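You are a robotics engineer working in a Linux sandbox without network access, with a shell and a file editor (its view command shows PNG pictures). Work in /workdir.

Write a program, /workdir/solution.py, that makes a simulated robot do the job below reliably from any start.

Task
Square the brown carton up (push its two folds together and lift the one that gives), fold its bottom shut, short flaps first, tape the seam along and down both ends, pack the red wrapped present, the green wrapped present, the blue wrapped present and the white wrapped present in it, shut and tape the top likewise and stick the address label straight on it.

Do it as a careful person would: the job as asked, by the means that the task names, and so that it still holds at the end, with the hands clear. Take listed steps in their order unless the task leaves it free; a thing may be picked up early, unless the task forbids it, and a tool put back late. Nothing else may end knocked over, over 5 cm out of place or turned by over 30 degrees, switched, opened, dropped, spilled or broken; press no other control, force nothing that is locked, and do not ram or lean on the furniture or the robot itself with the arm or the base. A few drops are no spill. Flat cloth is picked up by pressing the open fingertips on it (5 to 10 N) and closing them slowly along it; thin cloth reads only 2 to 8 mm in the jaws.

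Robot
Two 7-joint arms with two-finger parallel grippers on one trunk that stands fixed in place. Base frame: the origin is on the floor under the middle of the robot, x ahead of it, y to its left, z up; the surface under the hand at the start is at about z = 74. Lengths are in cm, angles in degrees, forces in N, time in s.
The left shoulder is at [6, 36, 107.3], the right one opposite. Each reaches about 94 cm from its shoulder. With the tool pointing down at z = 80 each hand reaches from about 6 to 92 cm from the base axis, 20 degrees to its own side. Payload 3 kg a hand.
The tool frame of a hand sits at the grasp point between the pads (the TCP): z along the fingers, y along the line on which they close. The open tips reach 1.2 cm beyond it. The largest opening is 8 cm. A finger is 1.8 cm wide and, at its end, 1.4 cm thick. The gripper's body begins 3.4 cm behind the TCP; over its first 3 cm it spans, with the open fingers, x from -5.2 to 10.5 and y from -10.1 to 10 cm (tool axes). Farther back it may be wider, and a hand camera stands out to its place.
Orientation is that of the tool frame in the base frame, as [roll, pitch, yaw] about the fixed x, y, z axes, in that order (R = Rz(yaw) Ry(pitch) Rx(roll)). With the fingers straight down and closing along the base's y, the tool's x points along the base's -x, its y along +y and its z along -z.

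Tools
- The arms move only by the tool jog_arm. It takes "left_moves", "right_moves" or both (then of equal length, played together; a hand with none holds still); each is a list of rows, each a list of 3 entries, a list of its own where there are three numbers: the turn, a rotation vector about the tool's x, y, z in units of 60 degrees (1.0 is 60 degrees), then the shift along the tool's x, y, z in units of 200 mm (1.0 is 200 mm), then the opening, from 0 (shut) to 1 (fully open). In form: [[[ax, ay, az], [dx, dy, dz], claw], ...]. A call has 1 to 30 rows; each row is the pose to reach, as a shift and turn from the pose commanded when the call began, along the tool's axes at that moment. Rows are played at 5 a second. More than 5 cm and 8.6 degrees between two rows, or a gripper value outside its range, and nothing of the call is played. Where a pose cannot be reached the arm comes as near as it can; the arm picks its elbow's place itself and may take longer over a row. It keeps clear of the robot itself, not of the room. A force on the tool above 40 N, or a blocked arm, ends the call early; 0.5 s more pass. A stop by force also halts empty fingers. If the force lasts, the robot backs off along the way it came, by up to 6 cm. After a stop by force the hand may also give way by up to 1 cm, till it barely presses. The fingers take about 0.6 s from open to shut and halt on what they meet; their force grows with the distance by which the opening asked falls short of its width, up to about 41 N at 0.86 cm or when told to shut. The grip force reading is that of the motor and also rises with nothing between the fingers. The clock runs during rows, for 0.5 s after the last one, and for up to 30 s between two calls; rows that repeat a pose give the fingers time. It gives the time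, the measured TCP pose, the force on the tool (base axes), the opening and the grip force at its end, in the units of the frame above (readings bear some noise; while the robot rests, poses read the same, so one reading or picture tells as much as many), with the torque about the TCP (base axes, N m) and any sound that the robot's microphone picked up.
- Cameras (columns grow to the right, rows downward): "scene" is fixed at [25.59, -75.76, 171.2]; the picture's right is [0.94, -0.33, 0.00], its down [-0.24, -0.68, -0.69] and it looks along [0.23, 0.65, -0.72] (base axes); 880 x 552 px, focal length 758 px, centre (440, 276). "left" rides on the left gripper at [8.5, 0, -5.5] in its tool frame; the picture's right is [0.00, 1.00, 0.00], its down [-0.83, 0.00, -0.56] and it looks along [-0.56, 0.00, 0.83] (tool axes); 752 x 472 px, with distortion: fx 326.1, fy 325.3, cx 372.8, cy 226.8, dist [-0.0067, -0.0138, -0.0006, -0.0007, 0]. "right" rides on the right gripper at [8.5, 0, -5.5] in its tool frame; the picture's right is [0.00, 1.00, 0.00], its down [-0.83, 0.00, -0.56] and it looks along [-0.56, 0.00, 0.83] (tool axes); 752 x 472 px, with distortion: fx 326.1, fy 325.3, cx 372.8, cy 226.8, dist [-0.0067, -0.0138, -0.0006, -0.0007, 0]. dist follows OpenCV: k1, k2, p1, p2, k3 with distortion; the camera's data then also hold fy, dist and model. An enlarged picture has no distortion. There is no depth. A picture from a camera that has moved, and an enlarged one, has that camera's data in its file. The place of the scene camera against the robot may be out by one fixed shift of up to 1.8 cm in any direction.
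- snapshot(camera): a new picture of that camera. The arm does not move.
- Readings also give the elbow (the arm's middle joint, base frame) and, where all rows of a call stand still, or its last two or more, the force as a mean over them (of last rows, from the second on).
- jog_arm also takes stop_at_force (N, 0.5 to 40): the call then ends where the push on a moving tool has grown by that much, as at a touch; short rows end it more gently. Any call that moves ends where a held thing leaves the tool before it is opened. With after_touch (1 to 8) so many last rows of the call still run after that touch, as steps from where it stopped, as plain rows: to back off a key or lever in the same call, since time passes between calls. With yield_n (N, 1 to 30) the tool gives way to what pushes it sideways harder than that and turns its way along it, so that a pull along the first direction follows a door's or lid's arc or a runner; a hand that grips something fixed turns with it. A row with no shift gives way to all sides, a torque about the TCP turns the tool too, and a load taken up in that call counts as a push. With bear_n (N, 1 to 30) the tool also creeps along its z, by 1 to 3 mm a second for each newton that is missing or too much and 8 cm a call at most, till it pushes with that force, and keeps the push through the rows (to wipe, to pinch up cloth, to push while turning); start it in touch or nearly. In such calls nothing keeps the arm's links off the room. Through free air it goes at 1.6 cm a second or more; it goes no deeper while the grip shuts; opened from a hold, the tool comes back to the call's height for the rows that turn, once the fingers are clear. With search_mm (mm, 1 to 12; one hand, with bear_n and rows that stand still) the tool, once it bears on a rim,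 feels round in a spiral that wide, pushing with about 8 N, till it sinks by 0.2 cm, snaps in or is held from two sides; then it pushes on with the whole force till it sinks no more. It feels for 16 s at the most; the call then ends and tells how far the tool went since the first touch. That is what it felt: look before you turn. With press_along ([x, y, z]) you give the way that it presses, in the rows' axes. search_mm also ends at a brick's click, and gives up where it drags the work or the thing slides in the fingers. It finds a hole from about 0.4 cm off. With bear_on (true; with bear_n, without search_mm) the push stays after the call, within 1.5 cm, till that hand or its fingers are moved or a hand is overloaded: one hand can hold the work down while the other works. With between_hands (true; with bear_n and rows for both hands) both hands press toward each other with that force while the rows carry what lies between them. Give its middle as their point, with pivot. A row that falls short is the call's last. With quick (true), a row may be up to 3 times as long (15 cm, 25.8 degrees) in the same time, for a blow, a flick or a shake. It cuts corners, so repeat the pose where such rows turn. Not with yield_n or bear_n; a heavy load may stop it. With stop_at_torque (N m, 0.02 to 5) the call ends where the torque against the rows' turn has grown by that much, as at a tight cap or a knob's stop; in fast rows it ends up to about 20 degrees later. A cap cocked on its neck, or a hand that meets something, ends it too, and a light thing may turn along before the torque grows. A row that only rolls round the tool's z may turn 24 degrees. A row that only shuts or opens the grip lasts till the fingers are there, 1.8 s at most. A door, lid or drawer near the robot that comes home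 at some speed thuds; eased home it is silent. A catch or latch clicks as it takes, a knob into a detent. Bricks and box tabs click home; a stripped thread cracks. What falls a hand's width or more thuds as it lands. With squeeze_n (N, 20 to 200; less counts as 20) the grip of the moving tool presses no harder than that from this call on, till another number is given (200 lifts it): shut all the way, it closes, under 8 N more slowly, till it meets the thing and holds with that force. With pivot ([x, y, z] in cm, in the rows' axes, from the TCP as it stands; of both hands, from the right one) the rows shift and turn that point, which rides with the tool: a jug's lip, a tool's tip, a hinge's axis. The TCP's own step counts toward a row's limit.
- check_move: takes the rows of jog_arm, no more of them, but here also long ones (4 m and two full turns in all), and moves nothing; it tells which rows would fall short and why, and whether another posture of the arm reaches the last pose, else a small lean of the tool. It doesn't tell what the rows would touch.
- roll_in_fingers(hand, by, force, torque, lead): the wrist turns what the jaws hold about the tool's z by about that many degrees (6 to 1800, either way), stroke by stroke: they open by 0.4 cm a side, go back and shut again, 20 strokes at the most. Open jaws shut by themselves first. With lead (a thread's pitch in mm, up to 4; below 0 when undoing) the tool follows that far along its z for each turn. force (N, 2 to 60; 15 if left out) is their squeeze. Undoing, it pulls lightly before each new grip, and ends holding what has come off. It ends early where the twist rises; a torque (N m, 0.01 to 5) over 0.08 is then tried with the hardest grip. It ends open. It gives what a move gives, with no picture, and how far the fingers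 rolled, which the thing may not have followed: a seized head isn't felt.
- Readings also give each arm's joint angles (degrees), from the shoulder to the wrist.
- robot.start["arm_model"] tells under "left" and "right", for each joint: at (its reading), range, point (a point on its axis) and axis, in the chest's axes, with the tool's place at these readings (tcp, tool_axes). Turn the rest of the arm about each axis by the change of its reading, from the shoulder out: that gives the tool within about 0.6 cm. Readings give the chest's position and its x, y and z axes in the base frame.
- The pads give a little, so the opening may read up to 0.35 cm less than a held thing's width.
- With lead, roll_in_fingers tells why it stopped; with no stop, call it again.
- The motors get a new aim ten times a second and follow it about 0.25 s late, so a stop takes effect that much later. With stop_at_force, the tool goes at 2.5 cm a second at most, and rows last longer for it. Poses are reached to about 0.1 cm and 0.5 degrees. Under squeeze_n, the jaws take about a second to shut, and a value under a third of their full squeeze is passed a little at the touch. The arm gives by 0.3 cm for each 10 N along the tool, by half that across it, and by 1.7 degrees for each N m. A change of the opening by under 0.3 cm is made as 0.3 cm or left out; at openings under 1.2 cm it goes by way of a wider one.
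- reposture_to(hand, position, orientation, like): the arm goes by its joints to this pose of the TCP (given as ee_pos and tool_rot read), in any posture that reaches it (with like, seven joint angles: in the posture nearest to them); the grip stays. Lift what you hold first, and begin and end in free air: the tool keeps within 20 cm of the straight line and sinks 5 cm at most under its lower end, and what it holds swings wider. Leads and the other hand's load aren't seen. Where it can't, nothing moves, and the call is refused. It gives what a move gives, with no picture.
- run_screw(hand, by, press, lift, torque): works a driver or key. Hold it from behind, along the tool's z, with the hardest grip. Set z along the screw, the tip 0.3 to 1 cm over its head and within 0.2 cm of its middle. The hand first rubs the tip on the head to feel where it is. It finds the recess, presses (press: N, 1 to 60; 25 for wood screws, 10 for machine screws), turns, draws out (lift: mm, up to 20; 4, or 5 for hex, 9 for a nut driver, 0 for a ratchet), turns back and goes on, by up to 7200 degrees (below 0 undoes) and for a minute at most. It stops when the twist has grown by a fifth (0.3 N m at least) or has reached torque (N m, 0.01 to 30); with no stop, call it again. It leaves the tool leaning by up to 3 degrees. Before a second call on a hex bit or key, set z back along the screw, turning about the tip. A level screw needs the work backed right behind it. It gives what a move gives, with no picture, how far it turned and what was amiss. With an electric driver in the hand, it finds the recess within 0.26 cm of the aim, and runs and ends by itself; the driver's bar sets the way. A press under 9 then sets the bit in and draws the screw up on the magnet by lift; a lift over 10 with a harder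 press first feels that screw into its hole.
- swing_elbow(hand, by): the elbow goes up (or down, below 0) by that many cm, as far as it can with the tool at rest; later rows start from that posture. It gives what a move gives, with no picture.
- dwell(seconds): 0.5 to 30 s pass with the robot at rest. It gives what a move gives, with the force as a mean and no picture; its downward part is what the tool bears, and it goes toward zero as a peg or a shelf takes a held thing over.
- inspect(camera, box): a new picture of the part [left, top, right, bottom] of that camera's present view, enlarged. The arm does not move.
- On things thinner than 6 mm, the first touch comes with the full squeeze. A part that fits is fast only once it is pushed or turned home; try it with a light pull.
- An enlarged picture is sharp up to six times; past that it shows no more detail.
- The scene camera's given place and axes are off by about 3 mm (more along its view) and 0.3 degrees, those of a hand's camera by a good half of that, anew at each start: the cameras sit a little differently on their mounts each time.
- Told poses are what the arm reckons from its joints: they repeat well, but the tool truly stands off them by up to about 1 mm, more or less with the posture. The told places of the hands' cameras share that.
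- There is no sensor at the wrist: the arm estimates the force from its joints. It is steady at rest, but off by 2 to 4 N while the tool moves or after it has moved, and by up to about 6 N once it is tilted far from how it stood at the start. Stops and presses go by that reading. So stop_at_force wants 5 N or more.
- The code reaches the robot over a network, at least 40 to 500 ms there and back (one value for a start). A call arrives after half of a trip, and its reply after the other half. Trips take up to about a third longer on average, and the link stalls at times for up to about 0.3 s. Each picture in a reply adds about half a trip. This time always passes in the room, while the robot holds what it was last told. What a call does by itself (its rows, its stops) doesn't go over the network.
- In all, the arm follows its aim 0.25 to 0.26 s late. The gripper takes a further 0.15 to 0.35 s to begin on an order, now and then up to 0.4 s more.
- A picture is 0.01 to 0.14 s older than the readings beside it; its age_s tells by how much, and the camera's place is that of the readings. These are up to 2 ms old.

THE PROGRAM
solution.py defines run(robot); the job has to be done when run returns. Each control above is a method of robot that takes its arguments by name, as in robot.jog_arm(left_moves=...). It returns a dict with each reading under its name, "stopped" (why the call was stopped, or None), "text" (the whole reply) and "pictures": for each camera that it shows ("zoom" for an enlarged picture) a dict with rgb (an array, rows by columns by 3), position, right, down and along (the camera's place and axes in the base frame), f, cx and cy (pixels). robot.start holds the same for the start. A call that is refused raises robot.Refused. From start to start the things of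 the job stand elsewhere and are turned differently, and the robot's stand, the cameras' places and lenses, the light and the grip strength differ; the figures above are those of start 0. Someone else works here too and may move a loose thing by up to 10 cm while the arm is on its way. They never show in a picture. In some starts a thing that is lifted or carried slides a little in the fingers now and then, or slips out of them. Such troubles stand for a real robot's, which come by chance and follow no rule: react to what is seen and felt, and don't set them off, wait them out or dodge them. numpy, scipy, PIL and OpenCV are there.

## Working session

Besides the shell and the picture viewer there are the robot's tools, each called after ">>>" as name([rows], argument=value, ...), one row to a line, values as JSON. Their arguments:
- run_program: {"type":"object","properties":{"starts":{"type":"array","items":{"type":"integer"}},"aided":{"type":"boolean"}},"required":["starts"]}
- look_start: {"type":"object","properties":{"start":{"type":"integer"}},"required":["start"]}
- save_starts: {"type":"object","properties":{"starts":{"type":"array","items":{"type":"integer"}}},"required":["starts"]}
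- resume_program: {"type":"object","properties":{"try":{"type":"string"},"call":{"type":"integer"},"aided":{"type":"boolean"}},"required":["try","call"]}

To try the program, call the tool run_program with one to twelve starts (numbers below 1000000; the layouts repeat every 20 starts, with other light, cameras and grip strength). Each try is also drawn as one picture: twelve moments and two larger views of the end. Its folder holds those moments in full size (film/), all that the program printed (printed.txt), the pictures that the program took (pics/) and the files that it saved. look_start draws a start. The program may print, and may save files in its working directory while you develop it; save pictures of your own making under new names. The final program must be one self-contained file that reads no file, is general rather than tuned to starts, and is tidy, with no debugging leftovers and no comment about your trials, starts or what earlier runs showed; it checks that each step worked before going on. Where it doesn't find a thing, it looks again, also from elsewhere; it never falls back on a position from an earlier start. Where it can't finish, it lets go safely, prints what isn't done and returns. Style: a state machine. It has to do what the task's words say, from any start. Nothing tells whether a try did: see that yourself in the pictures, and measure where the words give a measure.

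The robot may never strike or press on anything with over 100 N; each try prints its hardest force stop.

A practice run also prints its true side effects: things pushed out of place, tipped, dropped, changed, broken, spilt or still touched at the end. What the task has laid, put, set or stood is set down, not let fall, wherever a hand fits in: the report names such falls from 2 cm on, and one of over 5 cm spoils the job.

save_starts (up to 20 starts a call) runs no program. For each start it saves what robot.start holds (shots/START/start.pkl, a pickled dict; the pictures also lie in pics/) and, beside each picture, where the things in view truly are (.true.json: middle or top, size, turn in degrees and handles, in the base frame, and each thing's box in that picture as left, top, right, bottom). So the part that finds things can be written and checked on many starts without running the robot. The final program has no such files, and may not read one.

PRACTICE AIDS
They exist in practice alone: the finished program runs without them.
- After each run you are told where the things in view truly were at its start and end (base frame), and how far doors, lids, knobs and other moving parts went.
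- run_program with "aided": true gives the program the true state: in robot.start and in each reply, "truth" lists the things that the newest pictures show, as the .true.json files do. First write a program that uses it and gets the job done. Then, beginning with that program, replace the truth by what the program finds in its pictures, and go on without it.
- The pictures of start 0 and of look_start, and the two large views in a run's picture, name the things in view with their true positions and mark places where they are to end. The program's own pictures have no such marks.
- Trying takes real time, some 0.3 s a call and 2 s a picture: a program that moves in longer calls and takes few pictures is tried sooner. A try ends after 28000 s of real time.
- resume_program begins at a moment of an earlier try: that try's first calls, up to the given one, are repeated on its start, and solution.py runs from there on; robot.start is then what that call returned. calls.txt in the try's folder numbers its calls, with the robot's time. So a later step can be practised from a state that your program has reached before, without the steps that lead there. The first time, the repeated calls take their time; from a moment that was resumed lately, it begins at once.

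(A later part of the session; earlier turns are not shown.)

```bash
cd /workdir; sed -n 283,472p src/p8_job.py
```

```text
    def hold_flaps_shut(self):
        arms, frame = self.arms, self.carton.frame
        first = np.clip(min(self.carton.long.values()) - 12, 15, 35)
        arms.travel(self.clear_height(), left=frame @ on_long_flaps(first, 5),
                    right=frame @ Pose([2, -20, 20], down(90), 8))
        arms.move(left=frame @ on_long_flaps(first, 1.5), step=2)
        arms.move(left=frame @ [*map(on_long_flaps, sweep(first, 90)), on_long_flaps(90, -0.4)])
        shut = best_carton([arms.look(RIGHT, self.clutter())], [Carton(frame, 2, (90, 90), (90, 90))])
        expect(shut and min(shut.long.values()) > 75, 'the long flaps are not shut')
        self.carton = shut
        self.done.add(f'fold the {self.end}')
        return self.take_gun

    def grip_gun(self, grip, squeeze):
        arms, grip = self.arms, grip.jaws(6)
        arms.move(right=grip @ Pose(-5.5 * Z, opening=6), step=2.5)
        expect(not arms.move(right=grip @ Pose(-0.5 * Z, opening=6), step=0.5, stop_at_force=10),
               'the hand met the tape gun too early')
        arms.move(right=grip, step=0.3)
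        expect(1.8 < arms.grip(RIGHT, 0, squeeze_n=squeeze) < 2.6, 'the tape gun was missed')

    def take_gun(self):
        arms, scene = self.arms, self.scene
        expect(scene.gun, 'the tape gun is lost')
        for _ in range(3):
            arms.travel(self.clear_height() + 2, right=scene.gun @ Pose([-5, -1.8, 16], down(0), 8))
            believed, scene.gun = scene.gun, find_gun([arms.look(RIGHT)])
            self.gun_home = self.gun_home or scene.gun or believed
            expect(scene.gun, 'the tape gun is not where it was')
            if scene.gun.gap(believed)[0] < 2:
                break
        gun, scene.gun, self.gun_grip = scene.gun, None, GUN_GRIP
        expect(not scene.crowding(cloud(hand_at(gun @ GUN_GRIP)), self.carton, 0.5), 'the tape gun is hemmed in')
        self.grip_gun(gun @ GUN_GRIP, 200)
        arms.move(right=[gun @ gun_raised(share) @ GUN_GRIP for share in np.linspace(0, 1, 11)])
        return self.tape

    def see_fallen_gun(self):
        """The gun's pose, and the views that it was found in."""
        arms = self.arms
        for which in range(len(SURVEYS)):
            views = self.overview(which)
            for view in views:
                view.hide(self.clutter())
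            red = find_red(views)
            if red is None:
                continue
            views = []
            for yaw in (70, 0, -70):
                arms.travel(self.clear_height(), left=overlook(1, vec(50, 25, 0), TABLE + 38),
                            right=within_reach(RIGHT, overlook(-1, red, TABLE + 38, yaw)))
                views.append(arms.look(RIGHT, self.clutter()))
            gun = find_fallen_gun(views)
            if gun:
                return gun, views
        raise Trouble('the tape gun was not found')

    def fetch_gun(self):
        """One step toward having the fallen gun lie at its place again, the right way up."""
        scene, home = self.scene, self.gun_home
        gun, views = self.see_fallen_gun()
        lying = level(*gun.p[:2], gun.yaw, GUN_Z)
        upright, (shift, turn) = gun.R[2, 2] > 0.95 and gun.p[2] < GUN_Z + 2, lying.gap(home)
        if upright and shift < 12 and turn < 45 and scene.risk([lying @ GUN_GRIP.jaws(6)], self.carton) < 1:
            scene.gun = lying
            return self.look_again
        grips = [(lean, twist) for lean in range(-225, 46, 15) for twist in (0, 180)]
        grip = scene.safest(grips, lambda *grip: [gun @ on_gun_tail(*grip, back) for back in (0, 8)], self.carton)
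        if grip and not (upright and turn < 35):
            self.lay_gun_back(gun, views, *grip)
        else:
            self.pull_gun(gun)
        raise Trouble('the tape gun had to be moved')

    def come_over(self, pose):
        """Take the right hand slowly to a pose in free air, turning its wrist the way that stays within its range."""
        arms, above = self.arms, self.clear_height() + 6
        halfway = down(20 + wrap(facing(pose) - 40) / 2)
        arms.move(right=[within_reach(RIGHT, Pose([*pose.p[:2], above], R, pose.opening)) for R in (halfway, pose.R)])
        expect(not arms.move(right=pose, step=0.5, stop_at_force=15), 'the hand met something above the tape gun')

    def pull_gun(self, gun):
        """Press on its roll and draw it along."""
        arms, way = self.arms, self.scene.pull_for(gun, self.gun_home, self.carton)

        def poses(yaw, lean):
            return [on_gun_roll(gun, yaw, lean).moved(shift) for shift in (0 * Z, 8 * Z, way)]
        option = self.scene.safest([(yaw, lean) for lean in (0, 15, 30, 45) for yaw in (0, 30, -30, 60, -60, 90, -90)],
                                   poses, self.carton)
        expect(option, 'the tape gun is out of reach')
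        touch = poses(*option)[0]
        self.come_over(touch.up(8))
        expect(arms.move(right=touch.up(-2), step=0.4, stop_at_force=8), 'the tape gun was missed')
        arms.move(right=arms.aim[RIGHT].up(-0.7), step=0.3)
        arms.move(right=arms.aim[RIGHT].moved(way), step=0.5, stop_at_force=20)

    def lay_gun_back(self, gun, views, lean, twist):
        """Lift it by its handle's end, swing it to hang hub forward, and lay it down at its place."""
        arms, home, grip = self.arms, self.gun_home, gun @ on_gun_tail(lean, twist)
        self.come_over(gun @ on_gun_tail(lean, twist, 8))
        gun = find_fallen_gun(views + [arms.look(RIGHT, self.clutter())], gun) or gun
        self.grip_gun(gun @ on_gun_tail(lean, twist), 20)
        goal = level(max(home.p[0], 55), home.p[1], -15 if twist else home.yaw, GUN_Z)
        way = [gun.p + share * (goal.p - gun.p) for share in np.linspace(0, 1, 5)]
        over_carton = min(np.hypot(*(point - self.carton.frame.p)[:2]) for point in way) < 24
        height = (self.carton.frame.p[2] if over_carton else TABLE) + 32
        hung = [within_reach(RIGHT, Pose([*point[:2], height], down(yaw), 0))
                for point, yaw in zip(way, np.linspace(40 + wrap(facing(grip) - 40), goal.yaw + twist, 5))]
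        arms.move(right=hung[0], step=1.5)
        arms.move(right=hung[1:], step=2.5)
        arms.move(right=[goal @ Pose([-3, -1.77, 29], lay_by_tail(0, lean, twist).R, 0) for lean in (0, 32, -32)],
                  step=2.5, turn=6)
        arms.move(right=[goal @ lay_by_tail(slope, np.interp(slope, (45, 90), (-32, 0)), twist)
                         for slope in (0, *sweep(0, 80))], step=2.5)
        arms.move(right=goal @ lay_by_tail(90, 0, twist), step=0.5, stop_at_force=10)
        arms.grip(RIGHT, 6)
        above = self.clear_height() + 6
        arms.travel(above, right=within_reach(RIGHT, Pose([*goal.p[:2], above], down(twist / 2), 8)))

    def gun_at(self, x, rise, tilt, y=0, twist=0):
        """The right hand's pose for a station of the gun, twisted against the handle by so many degrees."""
        grip = Pose(self.gun_grip.p, rot(Z, twist) @ self.gun_grip.R, 0)
        return self.carton.frame @ gun_on_lid(x, rise, tilt, y) @ grip

    def roll_on_wall(self, end, tilt, first, last):
        """The jaws give under the gun's leverage, so with the roller on the wall a twist of the hand sets its push."""
        arms, x = self.arms, end * (HALF_LENGTH + SKIN + 0.9)
        twist = np.interp(arms.squeeze[RIGHT], (20, 34), (11, 3)) + 2 * (end < 0)
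        arms.sounds.clear()
        for extra in (0, 4):
            arms.move(right=[self.gun_at(x, first, tilt), self.gun_at(x, first, tilt, twist=-end * (twist + extra)),
                             self.gun_at(x, last, tilt, twist=-end * (twist + extra + 2))], step=0.45, turn=2)
            arms.move(right=self.gun_at(x, last, tilt), turn=3)
            if arms.sounds.count('rip') >= 2:
                break
        expect('rip' in arms.sounds, 'the tape did not stick to the wall')

    def roll_onto_lid(self, opening):
        """The handle slides in the jaws, so the lid is felt for; pried jaws tell of a roller caught behind the edge."""
        arms = self.arms
        arms.move(right=[self.gun_at(12.6, 0.4, 0), self.gun_at(12.4, 2.6, 0)], step=0.6)
        for rise in np.arange(2.6, 5.5, 0.7):
            caught = arms.move(right=self.gun_at(10, rise, 0), step=0.5, stop_at_force=12)
            if not caught and arms.pose[RIGHT].opening < opening + 0.08:
                break
        expect(arms.move(right=self.gun_at(10, -0.3, 0), step=0.25, stop_at_force=8), 'the roller missed the lid')
        slide = (arms.aim[RIGHT].p - self.gun_at(10, 1.15, 0).p)[2]
        self.gun_grip = self.gun_grip.moved(-slide * X)

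    def roll_on_lid(self, stations, weight):
        """Keep the roller's push at about 9 N."""
        for x, tilt in stations:
            self.arms.move(right=self.gun_at(x, 0.8, tilt), step=0.7)
            excess = np.clip(self.arms.force[RIGHT][2] - weight - 9, -9, 30)
            self.gun_grip = self.gun_grip.moved(-excess / 30 * X)

    def carry_gun(self, *frames):
        """Low over the table, from where it is through these frames."""
        frames = [self.arms.aim[RIGHT] @ self.gun_grip.inv(), *frames]
        self.arms.move(right=[frame @ self.gun_grip for pair in zip(frames, frames[1:]) for frame in gun_way(*pair)[1:]],
                       step=2.5)

    def tape(self):
        try:
            self.run_tape()
        except Trouble as trouble:
            if not isinstance(trouble, Slip):
                self.put_gun_back()
            raise
        self.put_gun_back()
        return self.check_taped

    def run_tape(self):
        """Up the far wall, along the seam and down the near wall; tilting the gun back then cuts the tape."""
        arms, frame, gun = self.arms, self.carton.frame, self.gun_at
        self.carry_gun((arms.aim[RIGHT] @ GUN_GRIP.inv()).up(2.5), frame @ gun_on_lid(14, -6, 0, GUN_BESIDE_WALL))
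        arms.move(right=[gun(14, -6, 0), gun(13.2, -6, 0)], step=2)
        weight, opening = arms.force[RIGHT][2], arms.pose[RIGHT].opening
        self.roll_on_wall(1, 0, -6, -0.5)
        self.roll_onto_lid(opening)
        arms.move(left=frame @ on_long_flaps(90, -0.4))
        self.roll_on_lid(((10, 0), (8, 0), (4, 0)), weight)
        expect(arms.pose[RIGHT].opening < opening + 0.3, 'the roller is caught')
        arms.move(left=[frame @ on_long_flaps(90, 1.5), frame @ on_long_flaps(90, 3).moved(6 * Y)], step=1)
        arms.move(left=[frame @ on_long_flaps(90, 7).moved(14 * Y), frame @ hold_beside_tape(10).moved(8 * Y)])
        self.roll_on_lid(((1, 5), (-2, 10), (-6, 20), (-9, 28)), weight)
        arms.move(left=frame @ [hold_beside_tape(6), hold_beside_tape(1)], step=2.5)
        arms.move(left=frame @ hold_beside_tape(-0.7), step=0.3)
        arms.move(right=[gun(-10.6, 0.8, 32), gun(-11.5, 1.8, 40), gun(-13.2, 1.2, 55), gun(-13.2, -1.8, 66)], step=0.7)
        self.roll_on_wall(-1, 66, -2, -5.8)
```

```bash
cd /workdir; cat src/p5*.py src/p6*.py
```

```text
# ---------------------------------------------------------------- hand poses

TIP = vec(0, 0, 1.2)
TIP_EDGE = vec(0.9, 0, 1.2)
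CAMERA = Pose([8.5, 0, -5.5], np.column_stack([(0, 1, 0), (-0.8268, 0, -0.5625), (-0.5625, 0, 0.8268)]))
WRIST = vec(0, 0, -21)
SIGN = {LEFT: 1, RIGHT: -1}
SHOULDER = {LEFT: vec(6, 36, 107.3), RIGHT: vec(6, -36, 107.3)}
EASY_REACH = (36, 73)


def tool(point, R, opening=None, offset=TIP):
    """The hand pose that puts its fingertips (or another point of it) there."""
    return Pose(np.asarray(point, float) - R @ offset, R, opening)


def facing(pose):
    """The yaw of a hand that points about down."""
    return bearing(-pose.R[:, 0])


def leaning(yaw, lean):
    """Like down(yaw), with the hand leaning away from its camera."""
    return down(yaw) @ rot(Y, lean)


def aim_camera(position, target, up):
    along = unit(np.subtract(target, position))
    downward = unit(along * (up @ along) - up)
    return Pose(position, np.column_stack([np.cross(downward, along), downward, along])) @ CAMERA.inv()


def within_reach(hand, pose):
    """The pose, shifted on the level if it is too far from the shoulder or too near to it."""
    offset = pose @ WRIST - SHOULDER[hand]
    distance = np.hypot(*offset[:2])
    wanted = np.clip(distance, *np.sqrt(np.maximum(np.square(EASY_REACH) - offset[2] ** 2, 0)))
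    return pose.moved(vec(*offset[:2], 0) * (wanted / distance - 1))


def overlook(sign, centre, z, yaw=65):
    """Fingers down beside the centre, on the left (+1) or right, the camera looking across it."""
    return Pose([*(centre[:2] - 13 * heading(-sign * yaw)[:2]), z], down(-sign * yaw), 8)


# In the flat carton's frame; sign +1 is the fold beside the short panel, the one that gives.

FLAT_HALF, FLAT_CREASE = 18.5, vec(3.5, 0, 0.35)
FOLD_CONTACT = vec(-0.9, 0, 0.5)


def beside_fold(sign, gap, z=1.4):
    return Pose([-sign * (FLAT_HALF + 0.9 + gap), 0, z], down(90 - 90 * sign), 4)


def fold_lifted(angle, preload):
    return beside_fold(1, -preload).moved(22 * vec(1 - cos(angle), 0, sin(angle)))


def folds_opened(sign, corner, roll, tilt):
    """At a fold while the tube, opened to this corner angle, rolls on its lower crease."""
    if sign > 0:
        point = vec(-22 * cos(corner - roll) - 0.5, 0, 22 * sin(corner - roll))
        lean = rot(X, -0.25 * tilt) @ rot(Y, -0.83 * tilt)  # askew, or the left wrist would come straight
    else:
        point, lean = vec(15 * cos(roll) + 0.1, 0, 15 * sin(roll) + 0.5), rot(Y, tilt)
    return tool(FLAT_CREASE + point, lean @ down(90 - 90 * sign), 4, FOLD_CONTACT)


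def at_lying_flap(out, rise, pitch=62, opening=5):
    """In a frame on the crease of the lying tube's upper bottom flap, x into the tube."""
    return Pose([-out, 0, rise], rot(Y, -pitch) @ down(-90), opening)


# In the standing carton's frame.

def against_flap(angle, radius, tilt, half_width, face):
    """(inward, up) from the crease of a fingertip that touches a flap's outer (+1) or inner (-1) face."""
    normal, corner = vec(cos(angle), -sin(angle)), half_width * vec(cos(tilt), sin(tilt))
    on_flap = radius * vec(sin(angle), cos(angle)) - (face + 1) * SKIN * normal
    return on_flap - face * corner * np.clip(3 * normal @ corner, -1, 1)


def at_short(end, inward, z):
    """Shut fingers over a short flap; the long flap passes between them and the camera."""
    return tool([end * (11 - inward), 3.7, z], rot(Y, 35 * end) @ down(-90), 0)


def push_short(end, angle):
    return at_short(end, *against_flap(angle, np.interp(angle, (90, 128), (4.5, 4)), 35, 1.4, 1))


def at_long(side, inward, z, tilt):
    return tool([0, side * (7.5 - inward), z + LONG_CREASE], rot(X, -side * tilt) @ down(-90 * side), 0)


def push_long_in(side, angle):
    radius, tilt = np.interp(angle, (-20, 0, 50, 90), (7, 6.5, 6.5, 5)), np.interp(angle, (30, 90), (35, 50))
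    return at_long(side, *against_flap(angle, radius, tilt, 0.9, 1), tilt)


def push_long_out(side, angle):
    return at_long(side, *against_flap(angle, 6, 10, 0.9, -1), 10)


def on_long_flap(angle, radius):
    """(distance from the seam, height) of a point on a long flap's outer face."""
    return (HALF_WIDTH - radius * sin(angle) + SKIN * cos(angle),
            LONG_CREASE + radius * cos(angle) + SKIN * sin(angle))


def pinch_right_flap(angle):
    return Pose([0, -HALF_WIDTH + 5.5 * sin(angle), 5.9], down(0), 4)


def press_short_flaps(x, z, lean):
    """One finger on each short flap, close to the left long flap."""
    return tool([x, 4.4 + z * sin(lean), z], rot(X, -lean) @ down(-90), 8)


def on_long_edge(side, angle, rise=-0.5, tilt=None):
    """Shut fingertips on a long flap's free edge: pushing its face instead would tip the carton over."""
    tilt = tilt or np.interp(angle, (0, 40, 60, 90), (20, 35, 35, 55))
    (y, z), slope = on_long_flap(angle, FLAP - 0.9), max(tilt, 90 - angle)
    return tool([-2.8 * side, side * (y - 0.9 * cos(slope)), z + 0.9 * sin(slope) + rise],
                rot(X, -side * tilt) @ down(-90 * side), 0)


def on_long_flaps(angle, rise=0):
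    """At the near end, one finger on each long flap."""
    y, z = on_long_flap(angle, 5.3)
    return tool([-7, 0, z + rise], rot(Y, -15) @ down(0), min(2 * y, 8), TIP_EDGE)


def hold_beside_tape(rise):
    return tool([5, 4.5, LID + rise], rot(X, -25) @ down(-90), 5, TIP_EDGE)


GUN_GRIP = Pose([-4.1, -1.77, 0], leaning(0, 8), 0)
GUN_BESIDE_WALL = -(HALF_WIDTH + SKIN + 4)


def gun_raised(share):
    """In the frame in which the gun lies: raised about its nose and rolled, so that it does not sag in the jaws."""
    R, nose = rot(Y, 20 * share) @ rot(X, 55 * share), GUN_ROLLER - 2.9 * Z
    return tool(nose + np.hypot(*R[:2, 2]) * Z, R, offset=nose)


def gun_way(first, last):
    """The gun's frames from one to the other, with its roller on a straight line."""
    roller = Pose(GUN_ROLLER)
    return [(first @ roller).toward(last @ roller, share) @ roller.inv() for share in np.linspace(0, 1, 7)]


def gun_on_lid(x, rise, tilt, y=0):
    """The gun's frame with its roller's axis at x on the seam, the handle tilted toward -x."""
    return tool([x, y, LID + rise], rot(Y, -tilt) @ np.column_stack([-Z, X, -Y]), offset=GUN_ROLLER)


def on_gun_roll(gun, yaw, lean):
    """Shut fingertips on top of the roll of a gun that lies flat, leans or stands on its rim."""
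    top = min(2.6 / max(abs(gun.R[2, 2]), 0.1), 5.4 / max(np.hypot(*gun.R[:2, 2]), 0.1))
    hub = gun @ (GUN_HUB.mean(0) * (1, 1, 0))
    return tool(hub + top * Z, rot(np.cross(hub - SHOULDER[RIGHT], Z), lean) @ down(yaw), 0)


def on_gun_tail(lean, twist, back=0):
    """In the gun's frame: at the end of its handle, where the gun can swing between the pads."""
    return tool([-13.2, -1.77, 0], leaning(0, lean) @ rot(Z, twist), 6, (0.4 + back) * Z)


def lay_by_tail(slope, lean, twist):
    """In the frame in which the gun is to lie: its nose is on the table and its handle this far from upright."""
    rise = 29.6 * cos(slope) + 3.1 * sin(slope) - 2.9
    return Pose([15.4 - 28.6 * sin(slope), -1.77, rise], leaning(0, lean) @ rot(Z, twist), 0)


FLIP_GRIP_Z, FLIP_Z, FLIP_END_Z = TABLE + 11.2, TABLE + 18.5, TABLE + 6.7


def squeeze_wall(side, z, turn, gap):
    """Open fingertips on a long wall of a carton turned about its cross axis; z counts from the frame."""
    tilt = 15 * cos(turn)
    point = [0, side * (HALF_WIDTH + SKIN + gap + 0.9 * abs(sin(tilt))), 0]
    return Pose([0, 0, z], rot(Y, turn)) @ tool(point, rot(X, -side * (90 - tilt)) @ down(-90 * side), 8)


def lay_label(angle, opening=0, back=0):
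    """Holding the label's near end while the rest, standing on its far end, is tipped to this angle."""
    bend = [5.2 - 7.6 * cos(angle), 3.6, LID + 7.6 * sin(angle)]
    return tool(bend, rot(Y, -38 - 12 * angle / 57) @ down(-90), opening, TIP + (2.4 + back) * Z)


def under_label(inward, rise, opening):
    """In the label's frame, with the lower finger's tip this far past its free end."""
    return tool([LABEL[0, 0] + inward, 0, rise], rot(Y, -50) @ down(-90), opening, TIP - opening / 2 * Y)


# ---------------------------------------------------------------- room to work in

WALL = box((0, 120), (0, 50), (0, 100))
LEAFLET = box((0, 15), (-21, 21), (0, 28.2))


def cloud(solids):
    """Points about 1.5 cm apart on the lines between each solid's corners, as far as they are low enough to hit."""
    points = []
    for solid in solids:
        first, second = np.triu_indices(len(solid))
        shares = np.linspace(0, 1, 7)[:, None, None]
        points.append((solid[first] * shares + solid[second] * (1 - shares)).reshape(-1, 3))
    points = np.concatenate(points)
    rim = np.concatenate(solids)
    points = np.vstack([rim, points[np.unique(np.floor(points / 2.5), axis=0, return_index=True)[1]]])
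    return points[points[:, 2] < TABLE + 30]


class Scene:
    """Where the things around the carton are."""

    def __init__(self):
        self.edge = self.right_end = self.left_end = None
        self.leaflet = self.gun = self.label = self.feeder = self.board = None
        self.presents = {}

    def small_things(self):
        things = [(self.feeder, FEEDER), (self.label, UNDER_LABEL), (self.board, BOARD)]
        things += [(self.gun, part) for part in (GUN_HANDLE, GUN_ROLL, GUN_NOSE)]
        things += [(present.frame, present_solid(present.size)) for present in self.presents.values() if present]
        return [(frame, solid) for frame, solid in things if frame is not None]

    def obstacles(self):
        things = self.small_things() + [(level(0, self.left_end, 0), WALL)]
        if self.leaflet:
            things.append((self.leaflet @ Pose([0, 0, 0], rot(Y, LEAFLET_LEAN)), LEAFLET))
        return things

    def clearances(self, points, carton=None):
        """Distance of the points from each obstacle, below 0 inside it."""
        distances = []
        for frame, solid in self.obstacles() + (carton.parts() if carton else []):
            local = frame.inv() @ points
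            beyond = np.maximum(solid.min(0) - local, local - solid.max(0))
            if solid is GUN_ROLL:
                beyond = np.c_[np.hypot(*(local - solid.mean(0))[:, :2].T) - 5.4, beyond[:, 2]]
            distances.append((np.linalg.norm(np.maximum(beyond, 0), axis=1) + np.minimum(beyond.max(1), 0)).min())
        return np.array(distances)

    def crowding(self, points, carton=None, room=2.5):
        return np.sum(np.maximum(room - self.clearances(points, carton), 0) ** 2)

    def best_place(self, poses, solids, yaws, wish):
        """(x, y, yaw) of a level frame in which these (hand, pose) pairs and solids have room and easy reach."""
        points = cloud(solids + [solid for _, pose in poses for solid in hand_at(pose)])
        wrists = np.array([pose @ WRIST for _, pose in poses])
        shoulders = np.array([SHOULDER[hand] for hand, _ in poses])

        def comfort(p):
            frame = level(*p, 0)
            reach = np.linalg.norm(frame @ wrists - shoulders, axis=1)
            from_other = np.hypot(*(frame @ wrists - shoulders * (1, -1, 1))[:, :2].T)
            excess = vec((EASY_REACH[0] - reach.min()) / 4, (reach.max() - EASY_REACH[1]) / 3, 26 - from_other.min(),
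                         self.edge + 15 - p[0], yaws[0] - p[2], p[2] - yaws[1])
            detour = np.sum(((p - wish) / (30, 30, 60)) ** 2)
            return -self.crowding(frame @ points) - np.sum(np.maximum(excess, 0) ** 2) - detour
        starts = box(self.edge + np.arange(15, 30, 4), wish[1] + np.arange(-12, 13, 4), np.linspace(*yaws, 4))
        tries = [climb(comfort, start, (2, 2, 4), 3) for start in sorted(starts, key=comfort)[-3:]]
        return max(tries, key=lambda result: result[1])[0]

    def place_for_squaring(self, flat):
        table = level(0, 0, 0)
        poses = [(hand, table @ beside_fold(sign, 1)) for hand, sign in SIGN.items()]
        poses.append((LEFT, level(-1, -5, 90, TABLE + 14) @ at_lying_flap(12, 0)))
        return level(*self.best_place(poses, [table @ FLAT], (-95, -72), vec(*flat.p[:2], -85)))

    def risk(self, poses, carton):
        """Under 1 if the right arm has room and reach for these poses."""
        solids, excess = [], []
        for pose in poses:
            wrist, hand = pose @ WRIST, hand_at(pose)
            reach, elbow = np.linalg.norm(wrist - SHOULDER[RIGHT]), (wrist + SHOULDER[RIGHT]) / 2 + 6 * Z
            solids += hand + [np.vstack([end + 5 * CORNERS for end in (wrist, elbow)])]
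            excess += [3 * (TABLE + 0.3 - np.concatenate(hand)[:, 2].min()), (33 - reach) / 2, reach - 76,
                       (abs(wrap(facing(pose) - 40)) - 130) / 5, 20 * (0.6 + pose.R[2, 2])]
        return self.crowding(cloud(solids), carton, 1.2) + np.sum(np.maximum(excess, 0) ** 2)

    def safest(self, options, poses_of, carton):
        """The option with the most upright hand among those that are safe, None if there is none."""
        options = sorted(options, key=lambda option: poses_of(*option)[0].R[2, 2])
        return next((option for option in options if self.risk(poses_of(*option), carton) < 1), None)

    def pull_for(self, gun, home, carton):
        """How to shift a fallen gun: off its rim, out from behind the carton, or toward its place."""
        away, solids = -carton.frame.R[:, 1], gun_solids(gun)
        if abs(gun.R[2, 2]) < 0.5:
            side = -8 * unit(gun.R[:, 2] * (1, 1, 0))
            return min((side, -side), key=lambda way: self.crowding(cloud(solids) + way, carton, 1) - way @ side / 50)
        beside = min((np.concatenate(solids) - carton.frame.p) @ away)
        if beside < 10:
            return away * (14 - beside)
        way = (home.p - gun.p) * (1, 1, 0)
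        way += away * max(18 - beside - way @ away, 0)
        return way * min(1, 15 / np.linalg.norm(way))

    def way_to_slide(self, flat, goal):
        """Frames of the flat carton on a way that bends round what it would meet."""
        outline = cloud([FLAT])

        def way(bend):
            return [flat.toward(goal, share).moved(vec(*bend, 0) * sin(180 * share))
                    for share in np.linspace(0, 1, 13)[1:]]
        bend, _ = climb(lambda b: -sum(self.crowding(frame @ outline) for frame in way(b)) - b @ b / 4,
                        (0, 0), (2, 2), 2)
        return way(bend)

    def place_for_taping(self, z, wish):
        """For the bottom, with the carton on its flaps, there must also be room to turn it over."""
        frame = level(0, 0, 0, z)
        guns = frame @ [gun_on_lid(*at) for at in ((14, -6, 0, GUN_BESIDE_WALL), (14, -6, 0), (12.4, 2.8, 0),
                                                   (-12, -5, 66), (-15, -5, 30), (-15, -4, 10, GUN_BESIDE_WALL))]
        poses = [(RIGHT, gun @ GUN_GRIP) for gun in guns]
        solids = [solid for gun in guns for solid in gun_solids(gun)] + [drum(0, 0, 14, (TABLE, TABLE + 8))]
        if z == ON_FLAPS:
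            poses += [(hand, squeeze_wall(sign, height, turn, 1.5)) for hand, sign in SIGN.items()
                      for height, turn in ((FLIP_GRIP_Z, 0), (FLIP_END_Z, 180))]
            solids.append(box((-11, 11), (-15.5, 15.5), (TABLE + 6, TABLE + 10)))
        return level(*self.best_place(poses, solids, (0, 21 if z == ON_FLAPS else 28), vec(*wish[:2], 15)), z)
```

```bash
cd /workdir; cat src/p1*.py src/p7*.py; cat dev/probe.py
```

```text
"""Square, tape, pack and label a carton with two arms. Units: cm, degrees, N."""
from collections import Counter, namedtuple
from contextlib import contextmanager
from copy import copy

import cv2
import numpy as np
from scipy.spatial.transform import Rotation

LEFT, RIGHT = HANDS = ('left', 'right')
X, Y, Z = np.eye(3)
TABLE = 74.0


# ---------------------------------------------------------------- geometry

def vec(*values):
    return np.array(values, float)


def unit(v):
    return np.asarray(v, float) / np.linalg.norm(v)


def sin(angle):
    return np.sin(np.radians(angle))


def cos(angle):
    return np.cos(np.radians(angle))


def wrap(angle, period=360):
    return (angle + period / 2) % period - period / 2


def heading(angle):
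    return vec(cos(angle), sin(angle), 0)


def bearing(v):
    return np.degrees(np.arctan2(v[1], v[0]))


def rot(axis, angle):
    x, y, z = unit(axis)
    cross = np.array([[0, -z, y], [z, 0, -x], [-y, x, 0]])
    return np.eye(3) + sin(angle) * cross + (1 - cos(angle)) * cross @ cross


def rotvec(R):
    return np.degrees(Rotation.from_matrix(R).as_rotvec())


def down(yaw=0):
    """Fingers straight down, the hand camera looking along the heading yaw."""
    return np.column_stack([-heading(yaw), heading(yaw + 90), -Z])


class Pose:
    """A rigid frame, for a hand also with an opening. `pose @ other` maps poses, points or lists of them."""

    def __init__(self, p, R=np.eye(3), opening=None):
        self.p, self.R, self.opening = np.array(p, float), R, opening

    def __matmul__(self, other):
        if isinstance(other, list):
            return [self @ item for item in other]
        if isinstance(other, Pose):
            return Pose(self.p + self.R @ other.p, self.R @ other.R, other.opening)
        return np.asarray(other, float) @ self.R.T + self.p

    @property
    def yaw(self):
        return bearing(self.R[:, 0])

    def inv(self):
        return Pose(-self.R.T @ self.p, self.R.T)

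    def jaws(self, opening):
        return Pose(self.p, self.R, opening)

    def moved(self, shift):
        return Pose(self.p + shift, self.R, self.opening)

    def up(self, rise):
        return self.moved(Z * rise)

    def at_height(self, z):
        return self.up(z - self.p[2])

    def toward(self, other, share):
        turn = Rotation.from_rotvec(np.radians(share * rotvec(self.R.T @ other.R)))
        opening = self.opening
        if opening is not None and other.opening is not None:
            opening += share * (other.opening - opening)
        return Pose(self.p + share * (other.p - self.p), self.R @ turn.as_matrix(), opening)

    def gap(self, other):
        return np.linalg.norm(self.p - other.p), np.linalg.norm(rotvec(self.R.T @ other.R))


def level(x, y, yaw, z=TABLE):
    return Pose([x, y, z], rot(Z, yaw))


def box(xs, ys, zs):
    return np.array([(x, y, z) for x in xs for y in ys for z in zs], float)


def drum(x, y, radius, zs):
    return np.array([(x + radius * cos(a), y + radius * sin(a), z) for z in zs for a in range(0, 360, 15)])


def climb(score, start, steps, rounds=4):
    """Pattern search for the highest score, halving the steps after each round."""
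    best, steps = np.array(start, float), np.array(steps, float)
    top = score(best)
    for _ in range(rounds):
        moves = [sign * step for step in np.diag(steps) if step.any() for sign in (1, -1)]
        for _ in range(25):
            before = top
            for move in moves:
                value = score(best + move)
                if value > top:
                    best, top = best + move, value
            if top == before:
                break
        steps /= 2
    return best, top


# ---------------------------------------------------------------- the robot

class Trouble(Exception):
    """A step did not work."""


class Slip(Trouble):
    """What a hand carried has left it."""


class Arms:
    """Moves the hands through poses in the base frame and keeps their readings."""

    def __init__(self, robot):
        self.robot, self.sounds, self.table_colour = robot, [], {}
        self.read(robot.start)
        self.aim, self.trail, self.stopped = dict(self.pose), [], set()

    def read(self, reply):
        self.sounds += str(reply.get('heard') or '').replace(',', ' ').split()
        if 'left_ee_pos' in reply:
            self.pose = {hand: Pose(reply[f'{hand}_ee_pos'],
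                                    Rotation.from_euler('xyz', reply[f'{hand}_tool_rot'], degrees=True).as_matrix(),
                                    reply[f'{hand}_opening']) for hand in HANDS}
            self.force = {hand: np.array(reply[f'{hand}_force']) for hand in HANDS}
            self.squeeze = {hand: reply[f'{hand}_grasp_force'] for hand in HANDS}
            self.joints = {hand: np.array(reply[f'{hand}_joint angles']) for hand in HANDS}

    def call(self, tool_name, **arguments):
        try:
            reply = getattr(self.robot, tool_name)(**arguments)
        except self.robot.Refused as refusal:
            raise Trouble(f'{tool_name} was refused: {refusal}')
        self.read(reply)
        return reply

    def rows(self, paths, step, turn):
        """The hands' paths in step with each other, cut into rows of at most step cm and turn degrees."""
        rows = [dict(self.aim)]
        for index in range(max(map(len, paths.values()))):
            start = rows[-1]
            goal = {**start, **{hand: path[min(index, len(path) - 1)] for hand, path in paths.items()}}
            count = int(np.ceil(max(max(np.divide(start[hand].gap(goal[hand]), (step, turn))) for hand in paths)
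                                - 1e-6)) or 1
            rows += [{hand: start[hand].toward(goal[hand], share) for hand in HANDS}
                     for share in np.arange(1, count + 1) / count]
        return rows[1:]

    def move(self, left=None, right=None, step=3.5, turn=8, **options):
        """Go through these poses; True if stop_at_force ended the move at a touch."""
        paths = {hand: path if isinstance(path, list) else [path]
                 for hand, path in zip(HANDS, (left, right)) if path is not None}
        rows = self.rows(paths, step, turn)
        for part in np.array_split(rows, -(-len(rows) // 30)):
            moves = {f'{hand}_moves': [self.jog_row(hand, row[hand]) for row in part] for hand in paths}
            reply = self.call('jog_arm', **moves, **options)
            problem = reply['stopped'] or next((key for key in reply if 'out of reach' in key), None)
            passed = [self.aim, *part]
            if not problem:
                self.trail += passed[:-1]
                self.aim = dict(part[-1])
                continue
            nearest = np.argmin([sum(row[hand].gap(self.pose[hand])[0] for hand in paths) for row in passed])
            self.trail += passed[:nearest]
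            self.stopped.update(HANDS)
            self.aim = {hand: self.pose[hand].jaws(passed[nearest][hand].opening) for hand in HANDS}
            if 'as much as was asked' in problem:
                return True
            raise (Slip if 'left the tool' in problem else Trouble)(problem.split(';')[0])
        return False

    def jog_row(self, hand, pose):
        change = self.aim[hand].inv() @ pose
        return [(rotvec(change.R) / 60).tolist(), (change.p / 20).tolist(), float(np.clip(pose.opening / 8, 0, 1))]

    def move_both(self, frame, pose_of, stations, **options):
        """Mirrored moves: pose_of(sign, *station) in the frame, for each station in turn."""
        return self.move(**{hand: [frame @ pose_of(sign, *np.atleast_1d(station)) for station in stations]
                            for hand, sign in SIGN.items()}, **options)

    def travel(self, above, **goals):
        """Up to this height, across, and down to the goals in free air, where an aim lost in a stop is set right."""
        self.move(**{hand: [self.aim[hand].up(max(above - self.aim[hand].p[2], 0)),
                            goal.up(max(above - goal.p[2], 0)), goal] for hand, goal in goals.items()})
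        for hand in self.stopped & set(goals):
            self.aim[hand] = self.pose[hand].jaws(goals[hand].opening)
        self.stopped -= set(goals)

    @contextmanager
    def carrying(self):
        """Should a move fail in here, what the hands still hold is taken back the way it came."""
        self.trail = []
        try:
            yield
        except Trouble as trouble:
            if self.trail and not isinstance(trouble, Slip):
                self.move(**{hand: [row[hand] for row in self.trail[::-1]] for hand in HANDS}, stop_at_force=15)
            raise

    def withdraw(self, hand, height):
        """Open the fingers if they hold something, feel back along them and rise to this height."""
        aim, width = self.aim[hand], self.pose[hand].opening
        if aim.p[2] < height - 1:
            if aim.opening < width - 0.1:
                self.grip(hand, width + 1.5)
            self.move(**{hand: self.aim[hand].moved(-6 * aim.R[:, 2])}, stop_at_force=15)
            self.move(**{hand: self.aim[hand].up(max(height - self.aim[hand].p[2], 0))}, step=1.5)

    def grip(self, hand, opening, **options):
        """The opening that the fingers come to."""
        self.move(**{hand: self.aim[hand].jaws(opening)}, **options)
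        return self.pose[hand].opening

    def unwind(self):
        """With the fingers down in free air: bring arms that have wound themselves up back to elbow up."""
        for hand, sign in SIGN.items():
            aim, third = self.aim[hand], 10 + 10 * sign
            if abs(self.joints[hand][2] - third) > 25 or abs(self.joints[hand][4]) > 60:
                like = [0, 10, third, 115, 0, 55, float(sign * facing(aim) + 20)]
                self.call('reposture_to', hand=hand, position=aim.p.tolist(), like=like,
                          orientation=Rotation.from_matrix(aim.R).as_euler('xyz', degrees=True).tolist())

    def look(self, hand, hidden=()):
        other = LEFT if hand == RIGHT else RIGHT
        picture = self.call('snapshot', camera=hand)['pictures'][hand]
        view = View(picture, hand_at(self.pose[hand])[:3] + hand_at(self.pose[other]) + list(hidden))
        if hand not in self.table_colour:
            self.table_colour[hand] = view.table_colour()
        view.balance(self.table_colour[hand])
        return view
"""Instrumentation around dev/main.py: log.txt (calls), brief.txt (states, estimates vs truth), look_N.pkl, state_N.pkl."""
import sys, glob, pickle, shutil, time, traceback, os, numpy as np
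import main as M
from gap import armgap
from main import *
class S: state=''; n=0; t=0; truth={}; now={}; elbow=0; looks=[]; minm=(99,'')
LOG=open('log.txt','a'); BR=open('brief.txt','a')
def log(*a): print(*a,file=LOG,flush=True)
def brief(*a): print(*a,file=BR,flush=True); log('==',*a)
r1=lambda v,d=1: str(np.round(np.asarray(v,float),d).tolist()).replace(' ','')
ri=lambda v: str(np.round(np.asarray(v,float)).astype(int).tolist()).replace(' ','')
RANGE=np.array([[-164,164],[-99,99],[-164,164],[6,174],[-164,164],[-33,179],[-209,119]])
def key(t): return t['name']+(str(t['size'][0]) if t['name']=='wrapped present' else '')
call0=Arms.call
def call(self,name,**k):
    S.n+=1; f=sys._getframe(1); where=[]
    while f:
        if isinstance(f.f_locals.get('self'),Job) and f.f_code.co_name not in('run','f'): where.append('%s:%d'%(f.f_code.co_name,f.f_lineno))
        f=f.f_back
    try: r=call0(self,name,**k)
    except Trouble as e: brief(f'#{S.n} REFUSED',where[:2],str(e)[:200]); raise
    S.t=r.get('t',S.t)
    if r.get('truth'): S.now={key(t):t for t in r['truth']}; S.truth.update(S.now)
    if name in('snapshot','inspect'): log(f'#{S.n} {name} {k.get("camera")}',' '.join(where[:2])); return r
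    hands=[h for h in HANDS if h+'_moves' in k or k.get('hand')==h]
    extra=[str(r['stopped'])[:130]] if r.get('stopped') else []
    extra+=[k_+':'+str(v)[:120] for k_,v in r.items() if 'out of reach' in k_ or k_=='heard' and v]
    o=[f'#{S.n} t{S.t:.0f}',name[:3] if name!='jog_arm' else '',' '.join(where[:2])]
    for h in hands:
        if S.state=='tape' and h==RIGHT: o.append('roller'+r1(S.job.carton.frame.inv()@self.pose[h]@GUN_GRIP.inv()@GUN_ROLLER-LID*Z,2)+'FK'+ri(self.force[h]@S.job.carton.frame.R)+('B' if 'bear_n' in k else '')+'M'+r1(np.array(r['right_moment'])@S.job.carton.frame.R,2))
        o.append(f'| {h[0]}{r1(self.pose[h].p)} F{ri(self.force[h])} o{self.pose[h].opening} g{r[h+"_grasp_force"]:.0f} q{ri(self.joints[h])}')
        m=np.minimum(self.joints[h]-RANGE[:,0],RANGE[:,1]-self.joints[h])
        if m.min()<S.minm[0]: S.minm=(round(m.min()),f'{h[0]}J{m.argmin()+1}#{S.n}')
    g=armgap(self.joints[LEFT],self.joints[RIGHT])
    if g[0]<2.5: extra.append('armgap %.1f %s'%g)
    S.elbow=max(S.elbow,r['left_elbow'][1]); log(*o,*extra)
    odd=[e for e in extra if 'as much as was asked' not in e and not set(e[6:].replace(',',' ').split())<={'rip','snap'}]
    big=[h[0]+ri(self.force[h]) for h in HANDS if np.linalg.norm(self.force[h])>19]
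    if odd or big: brief(f'#{S.n}',where[:2],*odd,*big)
    return r
Arms.call=call
from gap import gap as handgap
rows0=Arms.rows
def rows(self,paths,step,turn):
    R=rows0(self,paths,step,turn); worst=(3,'')
    for row in R[::2]+R[-1:]:
        p={**self.aim,**row}
        if p[LEFT].gap(p[RIGHT])[0]<32: worst=min(worst,handgap(p[LEFT],p[RIGHT],worst[0]))
    if worst[0]<2.2 and 'fold_short' not in S.state: brief(f'#{S.n+1} gap',*worst)
    return R
Arms.rows=rows
look0=Arms.look
def look(self,hand,hidden=()):
    v=look0(self,hand,hidden); v.n=S.n
    pickle.dump(dict(hand=hand,pose=self.pose,hidden=list(hidden),colour=self.table_colour[hand],truth=S.now,position=v.position),open(f'look_{S.n}.pkl','wb'))
    return v
Arms.look=look
def true_carton(T,like):
    try:
        f=vec(*T['brown carton']['centre']); yaw=T['brown carton']['yaw']; th=T['brown carton left wall']['now']
        b=vec(*T['brown carton back wall']['centre']); c=(f+b)/2
    except KeyError: return None
    return c,wrap(yaw-like,180)+like,th
def flaps(T,z):
    e='bottom' if z>88 else 'top'
    return ri([T.get(f'brown carton {w} {e} flap',{}).get('now',999) for w in('front','back','left','right')])
fit0=M.fit_carton
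def fitc(views,guess):
    a,c,m=fit0(views,guess); c.match=m; S.last=c if not getattr(S,'last',None) or a>S.area else S.last; S.area=max(a,getattr(S,'area',-1e9)); return a,c,m
M.fit_carton=fitc
best0=M.best_carton
def best(views,guesses):
    S.last=None; S.area=-1e9; got=best0(views,guesses); c=S.last; m=c.match; p=c.params(); T=S.truth; tc=true_carton(T,p[2])
    o=[f' #{S.n} carton',r1(p[:3]),'z%.0f'%c.frame.p[2],'sh%.0f'%p[3],'L'+ri(p[4:6]),'S'+ri(p[6:]),'m%.2f'%m]
    if tc: o+=['| err',r1(c.frame.R.T@(c.frame.p-tc[0]-4.7*Z)),'%.1f'%(p[2]-tc[1]),'th%.0f'%tc[2],flaps(T,c.frame.p[2])]
    brief(*o); pickle.dump(dict(looks=[v.n for v in views],guesses=guesses,got=c,truth=dict(T)),open(f'fit_{S.n}.pkl','wb')); return got
M.best_carton=best
def spy(name,truth):
    f0=getattr(M,name)
    def f(*a,**k):
        r=r0=f0(*a,**k)
        if isinstance(r,Present):
            if not np.allclose(r.size,PRESENTS[a[1]]): brief('  tumbled',a[1],r.size)
            r=r.frame
        try: e=truth(r,*a)
        except Exception as x: e=''
        if e is not None: brief(f' #{S.n}',name,a[1] if name=='find_present' else '','NONE' if r is None else (r1([*r.p[:2],r.yaw]) if isinstance(r,Pose) else r1(r)),e)
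        return r0
    setattr(M,name,f)
def off(r,k,turn=0,per=360,d=(0,0,0),quiet=True):
    t=S.truth[k]; c=level(*t['centre'][:2],t['yaw'])@vec(*d)
    if r is None: return 'true'+r1(t['centre'])+str(t['yaw'])+' tilt'+str(t.get('tilt'))
    e=[r.p[0]-c[0],r.p[1]-c[1],wrap(r.yaw-t['yaw']-turn,per)]
    return None if quiet and max(map(abs,e[:2]))<0.5 and abs(e[2])<2.5 else 'err'+r1(e)+' z%.1f'%t['centre'][2]
spy('find_flat_carton',lambda r,*a: off(r,'brown carton',d=(7.5,0,0),quiet=False))
spy('find_lying_carton',lambda r,*a: r1(S.truth['brown carton']['centre'])+str(S.truth['brown carton']['yaw'])+' th%.0f'%S.truth['brown carton left wall']['now'])
spy('find_gun',lambda r,*a: off(r,'red tape gun'))
spy('find_label',lambda r,*a: off(r,'address label',90))
spy('find_label_on_lid',lambda r,*a: off(r,'address label',90,180,quiet=False)+' tilt%d'%S.truth['address label']['tilt'])
spy('find_present',lambda r,v,n,*a: off(r,'wrapped present%.1f'%PRESENTS[n][0],0,90 if n=='green' else 180))
fallen0=M.find_fallen_gun
def fallen(views,guess=None):
    t0=time.time(); g=fallen0(views,guess); t=S.truth.get('red tape gun')
    brief(f' #{S.n} fallen','NONE' if g is None else r1(g.p)+' x'+r1(g.R[:,0],2)+' z'+r1(g.R[:,2],2),'true',t and (t['centre'],t['yaw'],t.get('tilt')),[v.n for v in views],'%.0fs'%(time.time()-t0)); return g
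M.find_fallen_gun=fallen
def stowed(job):
    K=job.carton.frame.at_height(TABLE); o=[]
    for n,s in PRESENTS.items():
        t=S.truth.get('wrapped present%.1f'%s[0])
        if t and f'pack the {n} present' in job.done: o.append(n[0]+r1(K.inv()@vec(*t['centre']))+'t%d'%t['tilt'])
    return ' '.join(o)
STATES='survey slide_carton square stand_up fold_short_flaps fold_long_flaps hold_flaps_shut take_gun fetch_gun tape check_taped turn_over open_long_flaps pack raise_long_flaps take_label stick_label park look_again'.split()
SOURCE=None
class Stop(BaseException): pass
def run(robot,stop=None,states=STATES,first=None):
    shutil.copy(M.__file__,'main_used.py'); job=S.job=Job(robot); state='survey'; t0=time.time()
    S.t=robot.start['t']
    if S.t>0.5:
        for f in sorted(glob.glob('/workdir/runs/*/state_*_*.pkl'),key=os.path.getmtime,reverse=True):
            if abs(float(f[:-4].split('_')[-1])-S.t)<1.5 and (not SOURCE or SOURCE in f):
                d=pickle.load(open(f,'rb'))
                if all(d['arms']['pose'][h].gap(job.arms.pose[h])[0]<0.3 for h in HANDS): break
        else: raise SystemExit('no saved state')
        job.__dict__.update(d['job']); job.arms.__dict__.update(d['arms']); S.n=d['n']; S.truth=d['truth']; state=first or d['state']
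    def wrap_state(name):
        f0=getattr(Job,name)
        def f(self):
            pickle.dump(dict(job={k:v for k,v in self.__dict__.items() if k!='arms'},arms={k:v for k,v in self.arms.__dict__.items() if k!='robot'},n=S.n,truth=S.truth,state=name),open('state_%d_%.1f.pkl'%(S.n,S.t),'wb'))
            brief(f'>{name} #{S.n} t{S.t:.0f}',stowed(self) if name in('raise_long_flaps','take_label') else '')
            S.state=name
            if stop and stop(name,self): raise Stop
            try: return f0(self)
            except Trouble as e: brief(f'TROUBLE #{S.n}',name,str(e)[:150]); raise
        f.__name__=name; setattr(Job,name,f)
    for name in states: wrap_state(name)
    try: job.run(getattr(job,state))
    except Stop: pass
    except Exception: brief(traceback.format_exc()[-900:]); raise
    finally: brief(f'END #{S.n} t{S.t:.0f} real{time.time()-t0:.0f} elbow{S.elbow:.0f}/{job.scene.left_end or 0:.0f} margin{S.minm} done{len(job.done)}')
```

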